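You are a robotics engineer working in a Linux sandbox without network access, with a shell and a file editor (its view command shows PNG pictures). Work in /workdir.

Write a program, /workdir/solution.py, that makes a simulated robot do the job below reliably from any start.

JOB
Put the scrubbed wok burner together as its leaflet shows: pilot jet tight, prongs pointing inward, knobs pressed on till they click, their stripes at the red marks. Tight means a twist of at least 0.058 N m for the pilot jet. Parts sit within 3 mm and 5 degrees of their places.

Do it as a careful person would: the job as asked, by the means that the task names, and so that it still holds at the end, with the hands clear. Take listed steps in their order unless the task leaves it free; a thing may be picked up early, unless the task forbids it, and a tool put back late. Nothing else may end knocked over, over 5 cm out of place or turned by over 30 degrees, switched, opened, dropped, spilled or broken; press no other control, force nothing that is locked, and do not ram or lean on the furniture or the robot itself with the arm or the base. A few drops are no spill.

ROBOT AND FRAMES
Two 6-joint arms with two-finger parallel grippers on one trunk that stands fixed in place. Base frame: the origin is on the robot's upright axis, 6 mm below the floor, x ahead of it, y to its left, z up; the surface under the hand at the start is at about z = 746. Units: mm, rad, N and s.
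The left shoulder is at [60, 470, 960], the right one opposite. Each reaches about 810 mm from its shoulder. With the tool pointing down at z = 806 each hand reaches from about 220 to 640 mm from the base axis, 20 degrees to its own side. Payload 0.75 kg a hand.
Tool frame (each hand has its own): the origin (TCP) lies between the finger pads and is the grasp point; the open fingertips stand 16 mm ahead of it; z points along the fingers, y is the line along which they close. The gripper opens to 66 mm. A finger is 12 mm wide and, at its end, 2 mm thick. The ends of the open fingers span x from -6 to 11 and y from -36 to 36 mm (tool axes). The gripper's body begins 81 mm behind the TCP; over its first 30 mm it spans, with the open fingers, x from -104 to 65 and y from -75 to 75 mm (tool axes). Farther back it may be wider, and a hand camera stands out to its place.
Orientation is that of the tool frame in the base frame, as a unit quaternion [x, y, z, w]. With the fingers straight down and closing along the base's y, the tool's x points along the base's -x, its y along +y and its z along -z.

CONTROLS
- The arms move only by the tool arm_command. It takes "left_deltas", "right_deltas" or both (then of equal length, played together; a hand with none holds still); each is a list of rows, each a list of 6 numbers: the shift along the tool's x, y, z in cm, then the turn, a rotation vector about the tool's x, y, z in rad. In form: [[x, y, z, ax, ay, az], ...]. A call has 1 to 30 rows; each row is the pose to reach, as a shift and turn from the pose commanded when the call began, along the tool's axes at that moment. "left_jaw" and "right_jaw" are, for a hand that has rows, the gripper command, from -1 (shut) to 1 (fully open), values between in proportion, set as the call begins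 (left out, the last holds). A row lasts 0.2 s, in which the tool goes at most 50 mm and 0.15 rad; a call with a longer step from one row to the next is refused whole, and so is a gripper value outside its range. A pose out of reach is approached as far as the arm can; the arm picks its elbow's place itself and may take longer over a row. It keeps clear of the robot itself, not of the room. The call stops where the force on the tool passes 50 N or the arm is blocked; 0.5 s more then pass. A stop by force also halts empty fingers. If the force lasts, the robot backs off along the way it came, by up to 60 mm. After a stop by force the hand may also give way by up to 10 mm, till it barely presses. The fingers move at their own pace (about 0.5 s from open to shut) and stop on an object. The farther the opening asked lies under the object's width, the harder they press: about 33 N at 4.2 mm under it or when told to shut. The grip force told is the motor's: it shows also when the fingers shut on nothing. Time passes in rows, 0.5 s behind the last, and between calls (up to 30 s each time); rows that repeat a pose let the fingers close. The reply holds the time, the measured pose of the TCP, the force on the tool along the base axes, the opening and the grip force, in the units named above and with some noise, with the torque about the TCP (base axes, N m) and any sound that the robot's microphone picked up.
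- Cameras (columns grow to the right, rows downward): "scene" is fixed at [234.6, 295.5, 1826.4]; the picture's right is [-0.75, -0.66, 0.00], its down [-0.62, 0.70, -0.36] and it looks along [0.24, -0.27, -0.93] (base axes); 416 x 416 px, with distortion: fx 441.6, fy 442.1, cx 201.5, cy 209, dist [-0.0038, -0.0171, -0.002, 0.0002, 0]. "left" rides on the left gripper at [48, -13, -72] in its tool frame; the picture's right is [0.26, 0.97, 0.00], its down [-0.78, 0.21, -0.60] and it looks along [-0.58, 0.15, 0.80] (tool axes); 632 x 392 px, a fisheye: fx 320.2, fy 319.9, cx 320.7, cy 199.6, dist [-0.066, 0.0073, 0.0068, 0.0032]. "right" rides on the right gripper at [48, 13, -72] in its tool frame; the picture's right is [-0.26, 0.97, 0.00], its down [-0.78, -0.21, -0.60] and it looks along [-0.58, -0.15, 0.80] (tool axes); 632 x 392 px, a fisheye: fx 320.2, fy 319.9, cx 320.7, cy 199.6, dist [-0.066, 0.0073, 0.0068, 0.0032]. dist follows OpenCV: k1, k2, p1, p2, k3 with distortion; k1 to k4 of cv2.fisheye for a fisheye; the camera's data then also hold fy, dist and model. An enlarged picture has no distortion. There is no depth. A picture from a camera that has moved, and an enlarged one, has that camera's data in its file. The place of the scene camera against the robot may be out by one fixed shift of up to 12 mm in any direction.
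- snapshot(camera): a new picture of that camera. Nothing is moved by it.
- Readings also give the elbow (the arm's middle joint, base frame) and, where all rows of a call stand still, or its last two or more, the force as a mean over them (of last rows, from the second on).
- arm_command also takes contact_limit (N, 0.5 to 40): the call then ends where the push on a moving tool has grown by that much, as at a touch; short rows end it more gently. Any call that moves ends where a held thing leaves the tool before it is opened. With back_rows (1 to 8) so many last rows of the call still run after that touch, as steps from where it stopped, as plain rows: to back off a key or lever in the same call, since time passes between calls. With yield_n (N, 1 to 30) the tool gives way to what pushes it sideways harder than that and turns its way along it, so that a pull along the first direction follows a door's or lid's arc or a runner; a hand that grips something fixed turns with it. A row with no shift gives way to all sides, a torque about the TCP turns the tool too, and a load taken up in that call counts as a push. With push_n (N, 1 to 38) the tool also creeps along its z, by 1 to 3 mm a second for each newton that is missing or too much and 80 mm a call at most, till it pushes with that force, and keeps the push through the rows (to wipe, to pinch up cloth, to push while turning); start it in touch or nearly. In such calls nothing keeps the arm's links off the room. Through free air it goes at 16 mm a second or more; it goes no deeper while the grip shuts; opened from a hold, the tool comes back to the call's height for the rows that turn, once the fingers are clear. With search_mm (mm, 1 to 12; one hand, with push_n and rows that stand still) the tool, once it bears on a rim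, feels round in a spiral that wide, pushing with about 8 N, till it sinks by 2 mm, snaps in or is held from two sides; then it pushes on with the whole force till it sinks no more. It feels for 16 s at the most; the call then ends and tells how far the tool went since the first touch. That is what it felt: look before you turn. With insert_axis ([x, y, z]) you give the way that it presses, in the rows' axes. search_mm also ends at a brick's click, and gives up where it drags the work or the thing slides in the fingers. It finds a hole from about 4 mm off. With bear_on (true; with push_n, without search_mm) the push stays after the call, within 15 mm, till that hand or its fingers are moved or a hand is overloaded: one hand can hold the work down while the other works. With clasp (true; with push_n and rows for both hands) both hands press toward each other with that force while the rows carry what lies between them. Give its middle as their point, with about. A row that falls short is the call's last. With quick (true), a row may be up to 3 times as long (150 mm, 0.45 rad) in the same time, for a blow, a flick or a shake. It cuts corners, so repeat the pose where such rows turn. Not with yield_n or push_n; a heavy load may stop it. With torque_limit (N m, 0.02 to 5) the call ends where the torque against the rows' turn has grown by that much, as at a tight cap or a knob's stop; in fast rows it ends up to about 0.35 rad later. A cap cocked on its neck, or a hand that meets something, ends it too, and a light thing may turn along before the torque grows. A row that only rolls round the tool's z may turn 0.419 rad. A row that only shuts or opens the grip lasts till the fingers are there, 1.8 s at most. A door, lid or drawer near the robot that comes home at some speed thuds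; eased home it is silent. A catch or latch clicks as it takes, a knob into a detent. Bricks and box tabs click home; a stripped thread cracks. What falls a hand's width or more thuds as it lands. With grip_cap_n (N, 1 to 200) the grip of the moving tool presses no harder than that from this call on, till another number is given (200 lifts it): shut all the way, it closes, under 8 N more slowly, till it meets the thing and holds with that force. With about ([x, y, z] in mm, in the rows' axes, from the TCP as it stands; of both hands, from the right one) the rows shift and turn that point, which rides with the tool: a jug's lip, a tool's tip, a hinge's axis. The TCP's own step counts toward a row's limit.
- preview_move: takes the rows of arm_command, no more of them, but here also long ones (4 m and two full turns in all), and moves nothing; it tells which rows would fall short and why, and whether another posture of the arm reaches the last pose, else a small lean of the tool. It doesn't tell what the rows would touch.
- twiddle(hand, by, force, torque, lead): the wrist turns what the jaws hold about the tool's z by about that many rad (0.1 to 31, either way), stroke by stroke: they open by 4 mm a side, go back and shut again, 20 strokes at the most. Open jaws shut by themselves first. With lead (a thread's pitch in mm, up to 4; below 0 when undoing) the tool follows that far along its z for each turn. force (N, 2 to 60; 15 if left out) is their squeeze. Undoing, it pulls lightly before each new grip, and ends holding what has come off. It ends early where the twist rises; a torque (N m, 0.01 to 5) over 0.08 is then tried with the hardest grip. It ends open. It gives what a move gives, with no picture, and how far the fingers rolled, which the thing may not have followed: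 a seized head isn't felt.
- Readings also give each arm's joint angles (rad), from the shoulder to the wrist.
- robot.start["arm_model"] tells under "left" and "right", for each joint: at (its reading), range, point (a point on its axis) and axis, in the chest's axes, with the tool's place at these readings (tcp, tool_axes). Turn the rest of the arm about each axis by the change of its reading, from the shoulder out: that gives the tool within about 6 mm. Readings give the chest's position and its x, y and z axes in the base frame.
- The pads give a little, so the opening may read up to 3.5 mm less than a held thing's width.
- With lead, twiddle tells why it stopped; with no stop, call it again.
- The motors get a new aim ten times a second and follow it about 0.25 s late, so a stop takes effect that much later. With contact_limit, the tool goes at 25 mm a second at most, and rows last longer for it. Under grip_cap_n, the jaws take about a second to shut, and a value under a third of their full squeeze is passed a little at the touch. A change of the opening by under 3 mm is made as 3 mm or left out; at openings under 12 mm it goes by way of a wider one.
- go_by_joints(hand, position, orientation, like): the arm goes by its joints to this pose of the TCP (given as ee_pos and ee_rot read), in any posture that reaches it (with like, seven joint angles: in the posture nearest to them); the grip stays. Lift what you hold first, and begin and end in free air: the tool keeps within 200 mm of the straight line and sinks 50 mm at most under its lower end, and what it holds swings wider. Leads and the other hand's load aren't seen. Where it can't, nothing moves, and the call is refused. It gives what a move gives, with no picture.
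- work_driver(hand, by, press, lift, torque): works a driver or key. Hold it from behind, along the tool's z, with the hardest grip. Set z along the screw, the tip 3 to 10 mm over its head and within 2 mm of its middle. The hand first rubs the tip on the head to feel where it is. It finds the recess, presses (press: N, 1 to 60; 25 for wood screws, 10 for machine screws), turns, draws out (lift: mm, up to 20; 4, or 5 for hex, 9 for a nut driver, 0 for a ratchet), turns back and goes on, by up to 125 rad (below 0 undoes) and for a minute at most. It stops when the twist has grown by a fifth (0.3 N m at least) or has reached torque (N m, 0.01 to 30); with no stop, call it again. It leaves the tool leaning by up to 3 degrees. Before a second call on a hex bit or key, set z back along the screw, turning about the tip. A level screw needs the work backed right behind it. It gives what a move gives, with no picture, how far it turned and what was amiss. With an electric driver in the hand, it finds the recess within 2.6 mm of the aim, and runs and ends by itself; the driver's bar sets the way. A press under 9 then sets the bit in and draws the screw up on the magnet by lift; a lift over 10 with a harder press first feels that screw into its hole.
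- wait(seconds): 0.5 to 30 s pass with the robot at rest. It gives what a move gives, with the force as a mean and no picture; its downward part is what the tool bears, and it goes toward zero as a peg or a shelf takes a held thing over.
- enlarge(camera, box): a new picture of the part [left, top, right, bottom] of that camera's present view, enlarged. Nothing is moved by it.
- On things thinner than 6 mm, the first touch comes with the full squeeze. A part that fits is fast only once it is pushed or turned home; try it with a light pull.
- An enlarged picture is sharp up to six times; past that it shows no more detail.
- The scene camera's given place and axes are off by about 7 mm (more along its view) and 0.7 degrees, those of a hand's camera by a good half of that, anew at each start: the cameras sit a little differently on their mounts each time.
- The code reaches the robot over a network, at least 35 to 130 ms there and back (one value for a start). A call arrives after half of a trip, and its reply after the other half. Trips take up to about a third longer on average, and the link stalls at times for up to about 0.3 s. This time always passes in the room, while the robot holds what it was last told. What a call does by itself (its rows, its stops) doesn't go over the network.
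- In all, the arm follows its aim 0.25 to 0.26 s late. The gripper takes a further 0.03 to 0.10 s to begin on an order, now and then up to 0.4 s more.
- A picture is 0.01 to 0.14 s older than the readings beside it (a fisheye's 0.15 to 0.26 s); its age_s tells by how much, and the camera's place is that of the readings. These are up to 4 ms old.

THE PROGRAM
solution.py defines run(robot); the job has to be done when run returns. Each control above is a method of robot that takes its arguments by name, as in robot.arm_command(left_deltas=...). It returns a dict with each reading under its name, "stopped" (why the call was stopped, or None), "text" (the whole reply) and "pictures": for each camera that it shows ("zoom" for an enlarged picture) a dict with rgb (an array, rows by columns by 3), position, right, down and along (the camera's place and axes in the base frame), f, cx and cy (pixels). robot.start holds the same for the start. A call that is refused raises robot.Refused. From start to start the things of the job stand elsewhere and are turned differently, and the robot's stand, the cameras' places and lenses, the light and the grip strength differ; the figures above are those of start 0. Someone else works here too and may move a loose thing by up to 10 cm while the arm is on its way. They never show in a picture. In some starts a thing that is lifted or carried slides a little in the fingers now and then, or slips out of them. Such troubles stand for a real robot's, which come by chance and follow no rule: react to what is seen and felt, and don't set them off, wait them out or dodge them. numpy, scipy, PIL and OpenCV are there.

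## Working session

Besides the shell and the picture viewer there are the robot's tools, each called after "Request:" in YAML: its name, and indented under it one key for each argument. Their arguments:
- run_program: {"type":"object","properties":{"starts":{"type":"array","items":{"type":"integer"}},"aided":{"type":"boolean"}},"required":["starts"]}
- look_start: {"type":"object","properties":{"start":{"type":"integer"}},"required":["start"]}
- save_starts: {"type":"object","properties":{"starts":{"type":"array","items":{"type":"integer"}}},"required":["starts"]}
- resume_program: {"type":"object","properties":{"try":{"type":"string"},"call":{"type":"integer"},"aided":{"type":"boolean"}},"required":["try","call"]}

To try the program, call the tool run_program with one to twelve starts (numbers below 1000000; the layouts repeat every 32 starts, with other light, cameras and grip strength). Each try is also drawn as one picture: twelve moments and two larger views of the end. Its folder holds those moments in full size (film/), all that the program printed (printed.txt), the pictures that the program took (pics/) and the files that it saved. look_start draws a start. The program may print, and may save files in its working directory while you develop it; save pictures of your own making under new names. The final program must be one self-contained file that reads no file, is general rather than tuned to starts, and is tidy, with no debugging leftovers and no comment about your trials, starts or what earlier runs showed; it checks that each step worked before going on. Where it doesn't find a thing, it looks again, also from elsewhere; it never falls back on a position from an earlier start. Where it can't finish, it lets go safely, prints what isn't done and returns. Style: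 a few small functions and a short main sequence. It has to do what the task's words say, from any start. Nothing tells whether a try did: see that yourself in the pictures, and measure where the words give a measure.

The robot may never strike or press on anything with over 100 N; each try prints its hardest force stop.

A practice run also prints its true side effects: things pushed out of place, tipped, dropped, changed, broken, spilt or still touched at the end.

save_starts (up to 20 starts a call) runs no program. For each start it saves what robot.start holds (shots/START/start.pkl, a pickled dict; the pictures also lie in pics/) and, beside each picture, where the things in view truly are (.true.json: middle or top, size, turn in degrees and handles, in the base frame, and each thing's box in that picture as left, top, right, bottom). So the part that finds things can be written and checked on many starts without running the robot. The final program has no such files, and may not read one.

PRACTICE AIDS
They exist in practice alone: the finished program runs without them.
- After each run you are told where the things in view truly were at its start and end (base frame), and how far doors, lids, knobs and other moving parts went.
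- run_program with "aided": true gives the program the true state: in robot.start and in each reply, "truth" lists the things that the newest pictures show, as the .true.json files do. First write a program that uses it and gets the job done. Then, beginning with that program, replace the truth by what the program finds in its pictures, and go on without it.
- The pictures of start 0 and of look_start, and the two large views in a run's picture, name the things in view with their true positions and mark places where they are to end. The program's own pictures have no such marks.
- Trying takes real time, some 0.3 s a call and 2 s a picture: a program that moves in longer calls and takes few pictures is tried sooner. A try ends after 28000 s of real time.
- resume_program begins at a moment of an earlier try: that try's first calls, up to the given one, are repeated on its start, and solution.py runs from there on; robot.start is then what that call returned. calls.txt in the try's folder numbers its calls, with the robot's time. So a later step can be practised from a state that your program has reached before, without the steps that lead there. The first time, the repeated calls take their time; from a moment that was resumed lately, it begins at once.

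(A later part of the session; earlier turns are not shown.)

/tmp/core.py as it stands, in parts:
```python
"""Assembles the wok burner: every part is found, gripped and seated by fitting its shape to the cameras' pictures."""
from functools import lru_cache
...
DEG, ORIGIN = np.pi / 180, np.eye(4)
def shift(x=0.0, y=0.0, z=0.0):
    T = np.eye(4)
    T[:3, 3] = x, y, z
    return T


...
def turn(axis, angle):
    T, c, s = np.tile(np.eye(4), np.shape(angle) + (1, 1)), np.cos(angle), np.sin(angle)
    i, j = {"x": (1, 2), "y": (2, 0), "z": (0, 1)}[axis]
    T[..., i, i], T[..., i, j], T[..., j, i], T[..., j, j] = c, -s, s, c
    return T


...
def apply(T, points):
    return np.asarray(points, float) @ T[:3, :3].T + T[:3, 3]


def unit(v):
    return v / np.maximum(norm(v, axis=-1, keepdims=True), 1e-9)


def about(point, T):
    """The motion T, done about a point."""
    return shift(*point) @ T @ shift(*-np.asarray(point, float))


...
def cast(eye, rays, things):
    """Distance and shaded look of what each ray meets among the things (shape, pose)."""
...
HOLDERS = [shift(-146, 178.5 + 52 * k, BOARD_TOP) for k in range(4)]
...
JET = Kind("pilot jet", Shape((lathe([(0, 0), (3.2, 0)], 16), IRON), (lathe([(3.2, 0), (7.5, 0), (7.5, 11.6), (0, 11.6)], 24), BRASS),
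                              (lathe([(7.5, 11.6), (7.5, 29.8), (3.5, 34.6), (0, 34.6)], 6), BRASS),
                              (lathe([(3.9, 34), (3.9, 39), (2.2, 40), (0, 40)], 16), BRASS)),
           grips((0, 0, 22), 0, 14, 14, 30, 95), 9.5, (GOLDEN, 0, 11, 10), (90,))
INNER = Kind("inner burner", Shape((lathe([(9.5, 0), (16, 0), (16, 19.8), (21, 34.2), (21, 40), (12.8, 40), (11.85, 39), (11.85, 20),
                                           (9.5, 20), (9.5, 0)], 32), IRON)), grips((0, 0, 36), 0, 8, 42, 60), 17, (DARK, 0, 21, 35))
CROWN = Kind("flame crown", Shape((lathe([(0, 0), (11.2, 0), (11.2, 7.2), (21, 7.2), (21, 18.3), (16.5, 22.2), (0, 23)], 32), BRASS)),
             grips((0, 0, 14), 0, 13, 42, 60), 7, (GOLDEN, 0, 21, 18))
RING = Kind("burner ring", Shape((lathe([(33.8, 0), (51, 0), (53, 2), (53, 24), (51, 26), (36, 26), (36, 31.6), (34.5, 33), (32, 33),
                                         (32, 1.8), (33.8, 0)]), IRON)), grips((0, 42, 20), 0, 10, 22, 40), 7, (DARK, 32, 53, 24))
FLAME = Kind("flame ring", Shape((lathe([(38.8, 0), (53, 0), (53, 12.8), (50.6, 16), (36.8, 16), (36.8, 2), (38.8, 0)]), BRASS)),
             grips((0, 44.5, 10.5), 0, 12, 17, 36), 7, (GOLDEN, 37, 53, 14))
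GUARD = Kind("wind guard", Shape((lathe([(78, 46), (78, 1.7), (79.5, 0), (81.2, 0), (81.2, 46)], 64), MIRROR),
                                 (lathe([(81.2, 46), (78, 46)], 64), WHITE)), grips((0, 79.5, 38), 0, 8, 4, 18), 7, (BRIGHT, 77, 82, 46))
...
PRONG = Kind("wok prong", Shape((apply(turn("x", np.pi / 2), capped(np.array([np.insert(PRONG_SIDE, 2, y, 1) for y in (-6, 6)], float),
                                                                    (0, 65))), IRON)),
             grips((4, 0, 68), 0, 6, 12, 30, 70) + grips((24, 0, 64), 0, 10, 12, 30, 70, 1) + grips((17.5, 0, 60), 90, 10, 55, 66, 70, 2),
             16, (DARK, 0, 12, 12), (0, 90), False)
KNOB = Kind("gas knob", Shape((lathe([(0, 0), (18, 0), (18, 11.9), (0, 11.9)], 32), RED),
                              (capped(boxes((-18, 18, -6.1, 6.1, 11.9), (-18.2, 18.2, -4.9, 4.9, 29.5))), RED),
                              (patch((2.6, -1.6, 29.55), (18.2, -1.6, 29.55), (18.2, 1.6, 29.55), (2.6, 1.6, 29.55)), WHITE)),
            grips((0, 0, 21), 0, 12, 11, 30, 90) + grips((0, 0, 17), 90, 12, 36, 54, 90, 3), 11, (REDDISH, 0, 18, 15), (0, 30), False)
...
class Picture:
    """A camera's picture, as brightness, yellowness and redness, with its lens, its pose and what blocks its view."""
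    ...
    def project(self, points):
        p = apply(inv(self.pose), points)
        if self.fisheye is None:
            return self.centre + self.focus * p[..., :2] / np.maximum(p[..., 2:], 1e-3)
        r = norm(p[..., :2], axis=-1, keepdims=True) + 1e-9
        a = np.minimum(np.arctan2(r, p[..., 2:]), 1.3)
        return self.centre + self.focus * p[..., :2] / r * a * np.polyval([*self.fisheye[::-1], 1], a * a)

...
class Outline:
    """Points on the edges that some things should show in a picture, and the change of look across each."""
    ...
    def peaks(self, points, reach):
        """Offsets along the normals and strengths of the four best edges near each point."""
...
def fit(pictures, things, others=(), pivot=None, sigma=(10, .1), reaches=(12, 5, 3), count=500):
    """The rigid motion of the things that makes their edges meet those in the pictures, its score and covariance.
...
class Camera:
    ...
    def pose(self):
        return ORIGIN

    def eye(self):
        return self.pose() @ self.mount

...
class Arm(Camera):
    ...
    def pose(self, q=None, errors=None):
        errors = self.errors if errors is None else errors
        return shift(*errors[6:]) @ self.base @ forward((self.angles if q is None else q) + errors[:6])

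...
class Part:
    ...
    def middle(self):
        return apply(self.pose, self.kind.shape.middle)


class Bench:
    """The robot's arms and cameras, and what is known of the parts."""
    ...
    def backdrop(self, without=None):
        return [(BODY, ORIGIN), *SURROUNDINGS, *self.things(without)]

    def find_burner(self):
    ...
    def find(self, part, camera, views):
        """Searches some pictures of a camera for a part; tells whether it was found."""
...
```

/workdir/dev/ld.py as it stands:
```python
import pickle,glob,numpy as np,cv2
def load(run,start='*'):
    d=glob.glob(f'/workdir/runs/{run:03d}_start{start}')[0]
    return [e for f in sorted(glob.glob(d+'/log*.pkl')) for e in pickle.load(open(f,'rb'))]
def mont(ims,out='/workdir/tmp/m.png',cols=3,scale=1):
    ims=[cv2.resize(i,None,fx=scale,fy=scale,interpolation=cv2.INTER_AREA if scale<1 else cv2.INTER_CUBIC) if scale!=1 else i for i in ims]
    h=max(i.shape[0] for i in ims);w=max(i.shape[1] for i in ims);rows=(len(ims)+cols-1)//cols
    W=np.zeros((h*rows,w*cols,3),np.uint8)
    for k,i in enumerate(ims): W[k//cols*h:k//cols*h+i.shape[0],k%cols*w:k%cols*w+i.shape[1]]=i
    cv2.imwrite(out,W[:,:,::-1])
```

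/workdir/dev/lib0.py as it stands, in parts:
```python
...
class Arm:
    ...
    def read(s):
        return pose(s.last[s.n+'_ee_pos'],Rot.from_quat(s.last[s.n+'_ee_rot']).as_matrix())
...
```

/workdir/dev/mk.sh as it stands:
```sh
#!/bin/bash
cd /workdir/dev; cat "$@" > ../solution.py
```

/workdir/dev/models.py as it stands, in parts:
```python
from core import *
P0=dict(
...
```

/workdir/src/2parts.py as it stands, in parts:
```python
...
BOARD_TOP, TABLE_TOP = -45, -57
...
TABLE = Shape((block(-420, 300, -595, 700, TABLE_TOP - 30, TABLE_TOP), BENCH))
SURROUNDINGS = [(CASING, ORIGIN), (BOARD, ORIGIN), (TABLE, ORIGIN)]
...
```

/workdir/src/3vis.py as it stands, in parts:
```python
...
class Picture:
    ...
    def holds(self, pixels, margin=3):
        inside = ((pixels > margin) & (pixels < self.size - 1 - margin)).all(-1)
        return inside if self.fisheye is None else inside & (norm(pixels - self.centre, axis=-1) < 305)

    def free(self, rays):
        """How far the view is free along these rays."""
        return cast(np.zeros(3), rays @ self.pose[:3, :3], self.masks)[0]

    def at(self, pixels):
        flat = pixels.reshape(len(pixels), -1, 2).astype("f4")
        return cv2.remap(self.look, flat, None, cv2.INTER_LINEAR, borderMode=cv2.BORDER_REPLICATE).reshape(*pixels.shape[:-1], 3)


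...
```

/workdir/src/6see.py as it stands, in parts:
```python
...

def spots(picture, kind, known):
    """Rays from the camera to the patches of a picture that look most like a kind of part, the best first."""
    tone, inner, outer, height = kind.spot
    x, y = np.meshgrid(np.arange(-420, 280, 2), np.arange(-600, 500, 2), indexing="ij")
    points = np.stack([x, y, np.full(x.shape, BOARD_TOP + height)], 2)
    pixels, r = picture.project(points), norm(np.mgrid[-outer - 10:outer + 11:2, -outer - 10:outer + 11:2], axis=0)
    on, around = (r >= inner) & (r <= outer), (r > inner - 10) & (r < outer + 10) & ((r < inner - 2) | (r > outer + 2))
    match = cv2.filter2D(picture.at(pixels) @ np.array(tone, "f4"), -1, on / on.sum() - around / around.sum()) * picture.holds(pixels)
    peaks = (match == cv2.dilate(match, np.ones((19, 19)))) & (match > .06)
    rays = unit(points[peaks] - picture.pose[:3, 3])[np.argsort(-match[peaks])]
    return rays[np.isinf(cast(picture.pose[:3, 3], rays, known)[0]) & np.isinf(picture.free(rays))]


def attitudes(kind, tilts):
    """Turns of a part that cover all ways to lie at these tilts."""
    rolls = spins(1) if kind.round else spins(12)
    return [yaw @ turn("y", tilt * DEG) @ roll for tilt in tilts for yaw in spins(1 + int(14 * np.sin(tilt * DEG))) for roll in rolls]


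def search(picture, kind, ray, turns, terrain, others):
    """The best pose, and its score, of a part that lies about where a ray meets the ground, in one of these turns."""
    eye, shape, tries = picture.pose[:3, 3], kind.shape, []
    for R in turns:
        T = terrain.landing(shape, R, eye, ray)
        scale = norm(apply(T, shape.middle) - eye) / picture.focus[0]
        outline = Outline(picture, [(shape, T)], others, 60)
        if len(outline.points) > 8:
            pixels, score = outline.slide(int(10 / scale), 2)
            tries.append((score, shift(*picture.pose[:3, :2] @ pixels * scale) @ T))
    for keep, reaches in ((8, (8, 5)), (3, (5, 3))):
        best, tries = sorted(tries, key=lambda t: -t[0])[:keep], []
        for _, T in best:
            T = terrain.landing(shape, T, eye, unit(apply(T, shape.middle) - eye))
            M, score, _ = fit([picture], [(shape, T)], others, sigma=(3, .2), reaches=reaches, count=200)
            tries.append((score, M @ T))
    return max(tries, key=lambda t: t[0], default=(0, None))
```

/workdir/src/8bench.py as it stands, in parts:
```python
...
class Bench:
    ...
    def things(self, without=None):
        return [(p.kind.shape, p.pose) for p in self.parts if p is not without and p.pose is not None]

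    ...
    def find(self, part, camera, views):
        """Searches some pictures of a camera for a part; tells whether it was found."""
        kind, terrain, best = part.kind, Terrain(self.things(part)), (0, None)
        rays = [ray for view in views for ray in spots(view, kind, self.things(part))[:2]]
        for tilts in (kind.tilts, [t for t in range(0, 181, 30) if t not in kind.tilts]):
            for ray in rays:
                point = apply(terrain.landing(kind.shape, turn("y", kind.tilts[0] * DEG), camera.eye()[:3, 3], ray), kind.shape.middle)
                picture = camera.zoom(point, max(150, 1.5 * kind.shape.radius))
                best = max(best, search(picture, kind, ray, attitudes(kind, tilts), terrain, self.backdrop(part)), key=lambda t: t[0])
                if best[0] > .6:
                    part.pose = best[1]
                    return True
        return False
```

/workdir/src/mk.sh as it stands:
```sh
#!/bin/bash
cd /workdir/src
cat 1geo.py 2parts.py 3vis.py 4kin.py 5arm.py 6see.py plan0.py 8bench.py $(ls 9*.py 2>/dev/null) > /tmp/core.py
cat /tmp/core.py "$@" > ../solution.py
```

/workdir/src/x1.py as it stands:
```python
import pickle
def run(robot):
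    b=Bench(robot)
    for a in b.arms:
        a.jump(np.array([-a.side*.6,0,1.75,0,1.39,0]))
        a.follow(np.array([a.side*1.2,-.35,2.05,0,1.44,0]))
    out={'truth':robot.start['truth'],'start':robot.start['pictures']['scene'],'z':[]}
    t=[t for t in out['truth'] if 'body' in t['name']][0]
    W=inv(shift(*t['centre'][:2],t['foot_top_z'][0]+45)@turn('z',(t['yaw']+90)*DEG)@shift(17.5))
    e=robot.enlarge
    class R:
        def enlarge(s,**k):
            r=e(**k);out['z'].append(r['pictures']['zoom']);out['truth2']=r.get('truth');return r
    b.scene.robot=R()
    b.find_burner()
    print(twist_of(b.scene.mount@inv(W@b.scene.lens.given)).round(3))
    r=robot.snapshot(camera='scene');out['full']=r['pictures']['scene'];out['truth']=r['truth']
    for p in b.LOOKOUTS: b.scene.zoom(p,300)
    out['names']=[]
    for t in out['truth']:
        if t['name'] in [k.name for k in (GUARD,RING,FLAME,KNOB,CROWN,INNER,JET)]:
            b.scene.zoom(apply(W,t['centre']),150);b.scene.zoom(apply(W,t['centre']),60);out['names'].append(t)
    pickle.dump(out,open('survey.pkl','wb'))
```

Request:
run_program:
  starts: [3,24]
  aided: true

```text
start 3: the program ran to its end; ended at 35 s after 31 calls; force stops 0; side effects: none; picture: runs/014_start3/film.png
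truly, at the start (base frame, mm): inner burner middle [458.0, -170.0, 773.0], turned -100.0 degrees; flame crown middle [606.0, -209.0, 765.0], turned -38.0 degrees; burner ring middle [688.0, -350.0, 770.0], turned 179.0 degrees; flame ring middle [566.0, -312.0, 761.0], turned -95.0 degrees; wind guard middle [648.0, 219.0, 776.0], turned -96.0 degrees; wok prong middle [468.0, 322.0, 794.0], turned -96.0 degrees; wok prong middle [463.0, 270.0, 794.0], turned -96.0 degrees; wok prong middle [458.0, 219.0, 794.0], turned -96.0 degrees; wok prong middle [452.0, 167.0, 794.0], turned -96.0 degrees; pilot jet middle [354.0, -174.0, 748.0], turned 169.0 degrees; gas knob middle [312.0, -195.0, 756.0], turned -95.0 degrees; gas knob middle [310.0, -274.0, 755.0], turned 154.0 degrees; wok burner body middle [544.0, -22.0, 785.0], turned -96.0 degrees; burner board middle [552.0, -23.0, 754.0], turned -96.0 degrees
truly, at the end (base frame, mm): inner burner middle [458.0, -170.0, 773.0], turned -100.0 degrees; flame crown middle [606.0, -209.0, 765.0], turned -38.0 degrees; burner ring middle [688.0, -350.0, 770.0], turned 179.0 degrees; flame ring middle [566.0, -312.0, 761.0], turned -95.0 degrees; wind guard middle [648.0, 219.0, 776.0], turned -96.0 degrees; wok prong middle [468.0, 322.0, 794.0], turned -96.0 degrees; wok prong middle [463.0, 270.0, 794.0], turned -96.0 degrees; wok prong middle [458.0, 219.0, 794.0], turned -96.0 degrees; wok prong middle [452.0, 167.0, 794.0], turned -96.0 degrees; pilot jet middle [354.0, -174.0, 748.0], turned 169.0 degrees; gas knob middle [312.0, -195.0, 756.0], turned -95.0 degrees; gas knob middle [310.0, -274.0, 755.0], turned 154.0 degrees; folded staff t-shirt middle [412.0, 785.0, 771.0], turned -94.0 degrees; folded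 staff t-shirt middle [406.0, 780.0, 751.0], turned -97.0 degrees
[ 9.782e+00 -7.197e+00  8.963e+00 -3.000e-03 -5.000e-03  2.000e-03]

start 24: the program ran to its end; ended at 34 s after 31 calls; force stops 0; side effects: none; picture: runs/014_start24/film.png
truly, at the start (base frame, mm): inner burner middle [495.0, -64.0, 763.0], turned -87.0 degrees; flame crown middle [624.0, -58.0, 755.0], turned 56.0 degrees; burner ring middle [689.0, -193.0, 760.0], turned -176.0 degrees; flame ring middle [519.0, -236.0, 751.0], turned 97.0 degrees; wind guard middle [568.0, 360.0, 766.0], turned 168.0 degrees; wok prong middle [394.0, 431.0, 784.0], turned -87.0 degrees; wok prong middle [397.0, 379.0, 784.0], turned -87.0 degrees; wok prong middle [400.0, 327.0, 784.0], turned -87.0 degrees; wok prong middle [403.0, 275.0, 784.0], turned -87.0 degrees; pilot jet middle [342.0, -96.0, 739.0], turned 24.0 degrees; gas knob middle [336.0, -164.0, 746.0], turned -155.0 degrees; gas knob middle [355.0, -285.0, 746.0], turned -145.0 degrees; wok burner body middle [523.0, 103.0, 775.0], turned -87.0 degrees; burner board middle [531.0, 103.0, 744.0], turned -87.0 degrees
truly, at the end (base frame, mm): inner burner middle [495.0, -64.0, 763.0], turned -87.0 degrees; flame crown middle [624.0, -58.0, 755.0], turned 56.0 degrees; burner ring middle [689.0, -193.0, 760.0], turned -176.0 degrees; flame ring middle [519.0, -236.0, 751.0], turned 97.0 degrees; wind guard middle [568.0, 360.0, 766.0], turned 168.0 degrees; wok prong middle [394.0, 431.0, 784.0], turned -87.0 degrees; wok prong middle [397.0, 379.0, 784.0], turned -87.0 degrees; wok prong middle [400.0, 327.0, 784.0], turned -87.0 degrees; wok prong middle [403.0, 275.0, 784.0], turned -87.0 degrees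; pilot jet middle [342.0, -96.0, 739.0], turned 24.0 degrees; gas knob middle [336.0, -164.0, 746.0], turned -155.0 degrees; gas knob middle [355.0, -285.0, 746.0], turned -145.0 degrees; folded staff t-shirt middle [267.0, 880.0, 761.0], turned -85.0 degrees; folded staff t-shirt middle [261.0, 873.0, 741.0], turned -88.0 degrees; staff t-shirt middle [448.0, 632.0, 775.0], its own corners (two of the hem, then the upper outer ends) [[355.0, 617.0, 736.0], [458.0, 651.0, 733.0], [376.0, 498.0, 743.0], [376.0, 687.0, 732.0]], the middle of its top edge [561.0, 606.0, 736.0], 12% lying open
[ 3.5201e+01 -1.9959e+01  8.6450e+00 -6.0000e-03 -1.7000e-02 -2.0000e-02]
```

```bash
cd /workdir/src; cat > ../dev/util.py <<'E'
import sys,pickle,glob,time
sys.path.insert(0,'/tmp');sys.path.insert(1,'/workdir/dev')
from core import *
from ld import mont
np.set_printoptions(suppress=True,linewidth=200,precision=2)
def draw(pic,outl,scale=1,gamma=.7):
    I=(255*(pic.rgb/255.)**gamma).astype('u1')
    if scale!=1: I=cv2.resize(I,None,fx=scale,fy=scale,interpolation=cv2.INTER_CUBIC)
    for o in outl:
        if not len(o.points): continue
        pl,st=o.peaks(o.points,3);now=pic.project(o.points)
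        good=(st*np.exp(-(pl-(now*o.normal).sum(1)[:,None])**2/4.5)).max(1)
        for p,g in zip(now,good): cv2.circle(I,tuple(int(v) for v in ((p+.5)*scale-.5)*16),12,(0,255,0) if g>.4 else (255,0,255),-1,cv2.LINE_AA,4)
    return I
E
mv ../dev/core.py ../dev/core_old.py; sed -i 's/from core import/from core_old import/' ../dev/models.py
cat > ../dev/s1.py <<'E'
from util import *
ims=[]
for f in sorted(glob.glob('/workdir/runs/*/survey.pkl')):
    if sys.argv[1:] and f.split('start')[1].split('/')[0] not in sys.argv[1:]: continue
    d=pickle.load(open(f,'rb'));Z=d['z'];t=[t for t in d['truth'] if 'body' in t['name']][0]
    W=inv(shift(*t['centre'][:2],t['foot_top_z'][0]+45)@turn('z',(t['yaw']+90)*DEG)@shift(17.5))
    class R: start={'pictures':{'scene':d['start']}}
    class C(Camera):
        n=0
        def zoom(s,p,r):
            s.n+=1
            if s.n<=8: return Picture(Z[s.n-1],s.eye())
            ps=[Picture(z,s.eye()) for z in Z[(8 if r>100 else 9)::2]];p=min(ps,key=lambda q:norm(q.project(p)-208));s.last=p;return p
    b=Bench.__new__(Bench);b.arms=[];b.scene=C(R,'scene',[]);b.parts=[Part(PRONG,T) for T in HOLDERS]+[Part(k) for k in (GUARD,RING,FLAME,KNOB,KNOB,CROWN,INNER,JET)]
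    t0=time.time();b.find_burner();o=[f.split('/')[-2],'%.0fs'%(time.time()-t0)];views=[b.scene.zoom(p,300) for p in b.LOOKOUTS]
    for p in b.parts[4:]:
        t0=time.time();n=b.scene.n;ok=b.find(p,b.scene,views)
        if not ok: o.append(p.kind.name+' MISSING');continue
        tr=min([t for t in d['names'] if t['name']==p.kind.name],key=lambda t:norm(apply(W,t['centre'])-p.middle()))
        pic=b.scene.last;sc=fit([pic],[(p.kind.shape,p.pose)],b.backdrop(p),sigma=(.01,.001),reaches=(3,))[1]
        o.append('%s %.2f e%.1f t%d/%d n%d %.0fs'%(p.kind.name.split()[-1],sc,norm(apply(W,tr['centre'])-p.middle()),np.degrees(np.arccos(p.pose[2,2])),tr['tilt'],b.scene.n-n,time.time()-t0))
        I=draw(pic,[Outline(pic,[(p.kind.shape,p.pose)],b.backdrop(p))],3);c=pic.project(p.middle())*3;h=p.kind.shape.radius*1.3*3*pic.focus[0]/norm(p.middle()-pic.pose[:3,3])
        ims.append(cv2.resize(cv2.getRectSubPix(I,(int(2*h),)*2,tuple(c)),(200,200),interpolation=cv2.INTER_AREA))
    print('|'.join(o),flush=True)
mont(ims,cols=8)
E
cd ../dev; OMP_NUM_THREADS=1 python3 s1.py
```

```text
Traceback (most recent call last):
  File "/workdir/dev/s1.py", line 5, in <module>
    d=pickle.load(open(f,'rb'));Z=d['z'];t=[t for t in d['truth'] if 'body' in t['name']][0]
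                                           ~~~~~~~~~~~~~~~~~~~~~~~~~~~~~~~~~~~~~~~~~~~~~~^^^
IndexError: list index out of range
```

View /workdir/tmp/m.png

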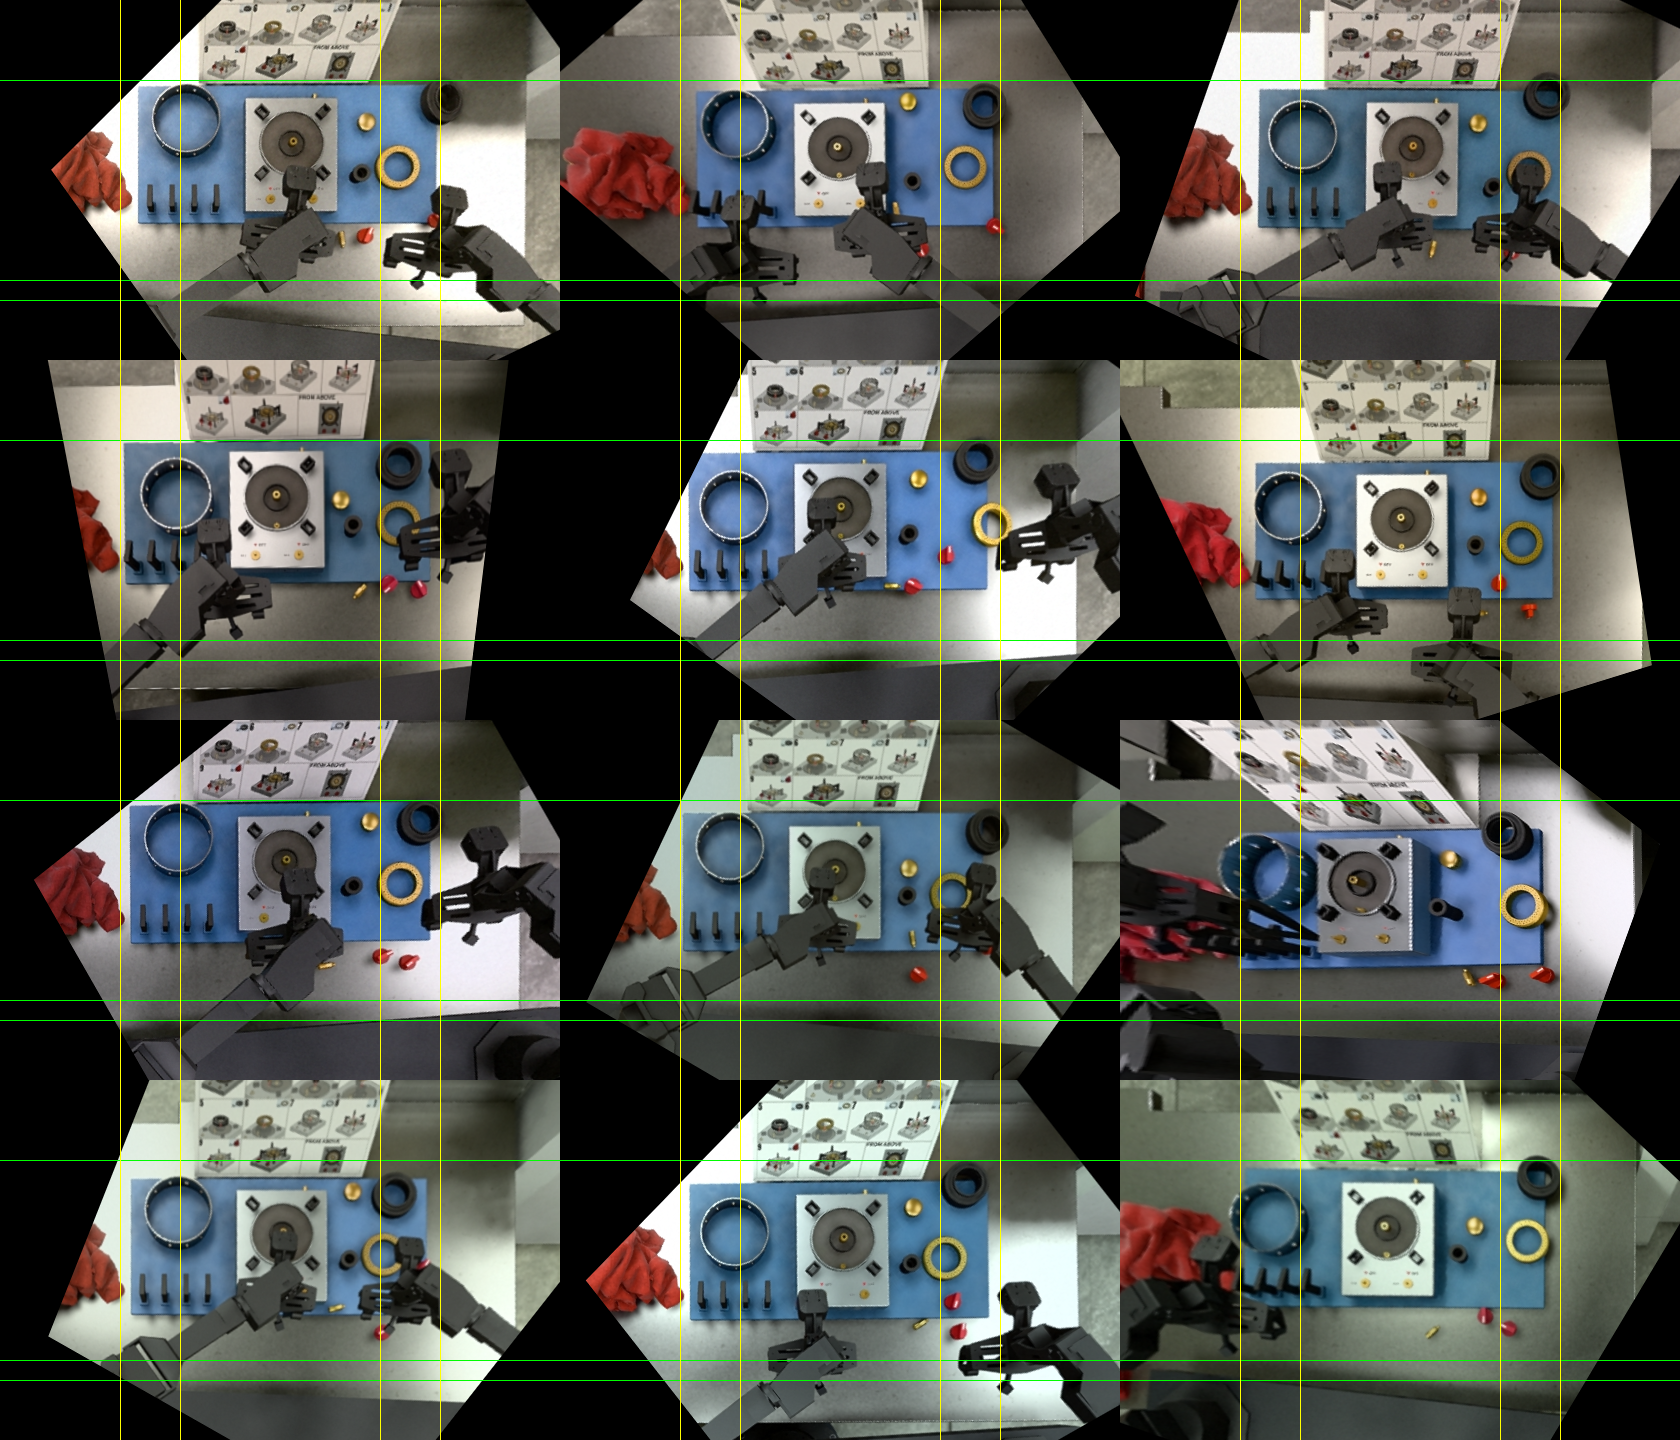

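```bash
cd /workdir/dev; cat >> util.py <<'E'
import json
def world(s):
    t=[t for t in json.load(open(f'/workdir/shots/{s}/pics/000_scene.true.json'))['things'] if 'body' in t['name']][0]
    return inv(shift(*t['centre'][:2],t['foot_top_z'][0]+45)@turn('z',(t['yaw']+90)*DEG)@shift(17.5))
E
python3 - <<'E'
s=open('s1.py').read().split('\n')
s[4]="    d=pickle.load(open(f,'rb'));Z=d['z']";s[5]="    W=world(int(f.split('start')[1].split('/')[0]))"
open('s1.py','w').write('\n'.join(s))
E
OMP_NUM_THREADS=1 python3 s1.py
```

```text
014_start24|4s|wind guard MISSING|ring 0.92 e1.7 t0/0 n1 0s|ring 0.94 e1.5 t0/0 n1 0s|knob 0.77 e2.5 t0/0 n1 1s|knob 0.75 e5.6 t0/0 n1 1s|crown 0.92 e1.8 t1/0 n1 0s|inner burner MISSING|jet 0.83 e1.9 t89/90 n2 1s
014_start3|4s|guard 0.64 e258.2 t11/0 n3 0s|ring 0.65 e361.5 t114/0 n11 2s|ring 0.90 e2.3 t0/0 n1 0s|knob 0.73 e4.6 t1/0 n1 1s|knob 0.60 e10.1 t60/122 n1 1s|crown 0.86 e1.2 t1/0 n1 0s|burner 0.70 e279.0 t66/0 n11 2s|jet 0.83 e267.9 t160/90 n10 3s
```

```bash
cd /workdir/dev; cat > v5.py <<'E'
from util import *
ims=[]
for f in sorted(glob.glob('/workdir/runs/014*/survey.pkl')):
    d=pickle.load(open(f,'rb'));print([t['name'] for t in d['truth']]);ims+=[d['full']['rgb']]+[d['z'][i]['rgb'] for i in (1,4)]
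mont(ims,cols=3)
E
python3 v5.py
```

```text
['inner burner', 'flame crown', 'burner ring', 'flame ring', 'wind guard', 'wok prong', 'wok prong', 'wok prong', 'wok prong', 'pilot jet', 'gas knob', 'gas knob', 'folded staff t-shirt', 'folded staff t-shirt', 'staff t-shirt']
['inner burner', 'flame crown', 'burner ring', 'flame ring', 'wind guard', 'wok prong', 'wok prong', 'wok prong', 'wok prong', 'pilot jet', 'gas knob', 'gas knob', 'folded staff t-shirt', 'folded staff t-shirt']
```

View /workdir/tmp/m.png

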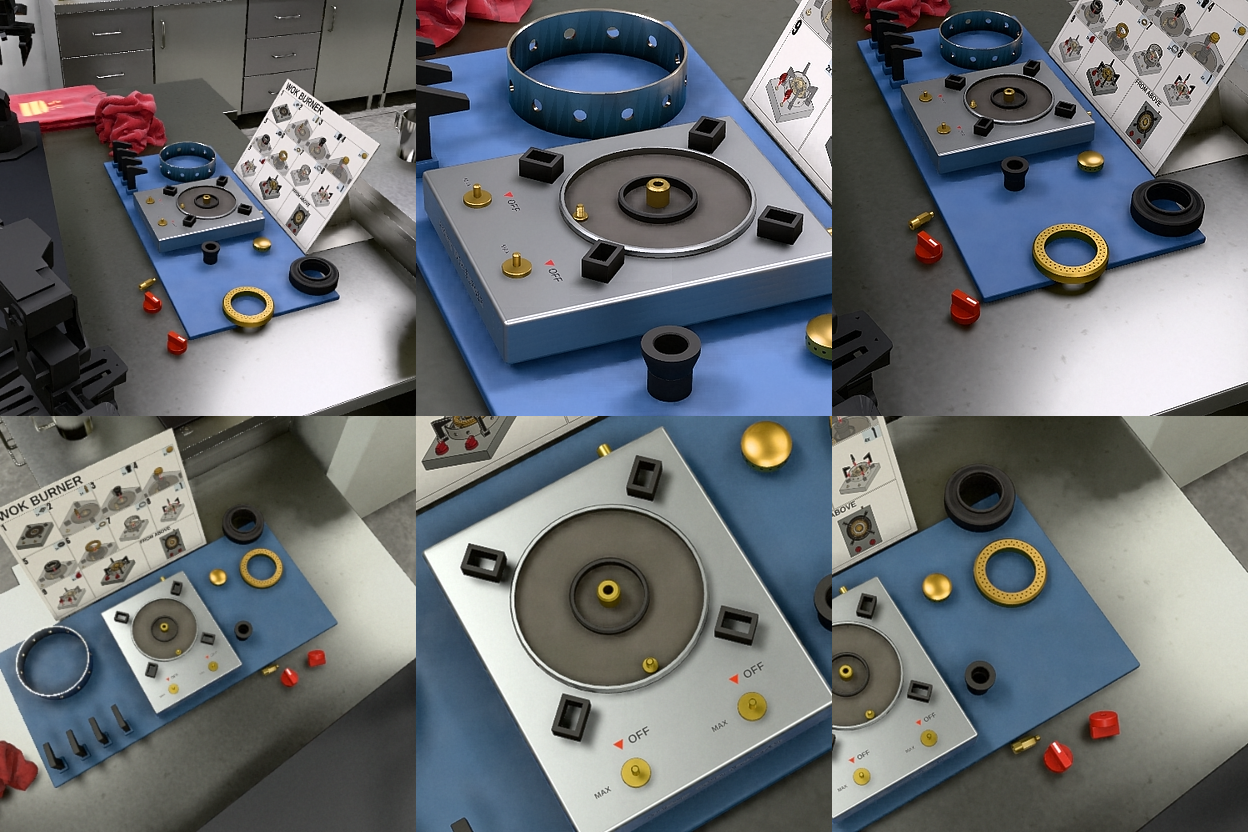

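```bash
cd /workdir/src; python3 - <<'E'
s=open('6see.py').read()
a=s.index('def spots');b=s.index('def attitudes')
s=s[:a]+'''def spots(pictures, kind, known):
    """Rays from a camera to the patches of its pictures that look most like a kind of part, the best first."""
    (tone, inner, outer, height), eye = kind.spot, pictures[0].pose[:3, 3]
    x, y = np.meshgrid(np.arange(-420, 280, 2), np.arange(-600, 480, 2), indexing="ij")
    points, match = np.stack([x, y, np.full(x.shape, BOARD_TOP + height)], 2), np.zeros(x.shape)
    r = norm(np.mgrid[-outer - 10:outer + 11:2, -outer - 10:outer + 11:2], axis=0)
    on, around = (r >= inner) & (r <= outer), (r > inner - 10) & (r < outer + 10) & ((r < inner - 2) | (r > outer + 2))
    for picture in pictures:
        pixels = picture.project(points)
        contrast = cv2.filter2D(picture.at(pixels) @ np.array(tone, "f4"), -1, on / on.sum() - around / around.sum())
        match = np.maximum(match, contrast * picture.holds(pixels, 15))
    peaks = (match == cv2.dilate(match, np.ones((19, 19)))) & (match > .05) & ((x < 160) | (abs(y) > 230))
    rays = unit(points[peaks] - eye)
    rank = match[peaks] * np.where(np.isinf(cast(eye, rays, SURROUNDINGS[:1])[0]), 1, .6)
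    rays = rays[np.argsort(-rank)]
    spots.dbg = (np.sort(rank)[::-1], rays, np.isinf(cast(eye, rays, known)[0]))
    return rays[np.isinf(cast(eye, rays, known)[0]) & np.isinf(pictures[0].free(rays))]


def hides(picture, thing, others):
    """Whether a thing hides the edges that the others have behind it, as it must if it is really there."""
    outline, eye = Outline(picture, [o for o in others if o[0] is not TABLE], count=2000), picture.pose[:3, 3]
    shape, T = thing
    swollen = about(apply(T, shape.middle), np.diag([1.1, 1.1, 1.1, 1])) @ T
    behind = np.isfinite(cast(eye, unit(outline.points - eye), [thing, (shape, shift(*.1 * (eye - apply(T, shape.middle))) @ T)])[0])
    return behind.sum() < 20 or outline.peaks(outline.points, 1)[1][behind, 0].mean() < .55


'''+s[b:]
s=s.replace('''    swollen = about(apply(T, shape.middle), np.diag([1.1, 1.1, 1.1, 1])) @ T
''','')
s=s.replace('''    return max(tries, key=lambda t: t[0], default=(0, None))''','''    score, T = max(tries, key=lambda t: t[0], default=(0, None))
    return (score, T) if score and hides(picture, (shape, T), others) else (0, None)''')
open('6see.py','w').write(s)
s=open('8bench.py').read()
s=s.replace("rays = [ray for view in views for ray in spots(view, kind, self.things(part))[:2]]","rays = spots(views, kind, self.things(part))[:6]")
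open('8bench.py','w').write(s)
s=open('../dev/s1.py').read()
s=s.replace("        if not ok:","""        m,rays,fr=spots.dbg;e=b.scene.eye()[:3,3];tr=np.min([norm(np.cross(rays,apply(W,t['centre'])-e),axis=1) for t in d['names'] if t['name']==p.kind.name],0)<20
        o.append('\\n'+' '.join('%.2f%s'%(a,'*'*int(c)) for a,c in list(zip(m[fr],tr[fr]))[:5]))
        if not ok:""")
open('../dev/s1.py','w').write(s)
E
./mk.sh x1.py; cd ../dev;  OMP_NUM_THREADS=1 python3 s1.py
```

```text
014_start24|4s|
0.46 0.21 0.20 0.15 0.13|wind guard MISSING|
0.28* 0.22 0.21 0.19 0.19|ring 0.92 e1.7 t0/0 n1 0s|
0.50* 0.09 0.09 0.09 0.08|ring 0.94 e1.5 t0/0 n1 0s|
0.55* 0.54* 0.38 0.34 0.24|knob 0.77 e2.4 t0/0 n1 1s|
0.54* 0.38 0.34 0.24 0.23|knob 0.75 e5.6 t0/0 n1 1s|
0.53* 0.25 0.25 0.23 0.23|crown 0.92 e1.8 t1/0 n1 0s|
0.43 0.40 0.39* 0.39 0.38|burner 0.93 e0.9 t0/0 n3 0s|
0.26* 0.22 0.21 0.20 0.20|jet 0.83 e1.9 t89/90 n1 0s
014_start3|4s|
0.88* 0.16 0.12 0.11 0.11|wind guard MISSING|
0.16 0.15* 0.15 0.14 0.13|burner ring MISSING|
0.57* 0.10 0.10 0.09 0.08|ring 0.90 e2.3 t0/0 n1 0s|
0.74* 0.69* 0.28 0.27 0.14|knob 0.73 e4.6 t1/0 n1 1s|
0.69* 0.28 0.27 0.14 0.13|knob 0.60 e10.1 t60/122 n1 1s|
0.62* 0.27 0.26 0.16 0.16|crown 0.86 e1.2 t1/0 n1 0s|
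0.33 0.30 0.29 0.28 0.28|inner burner MISSING|
0.31* 0.25 0.24 0.24 0.19|jet 0.67 e2.0 t91/90 n1 0s
```

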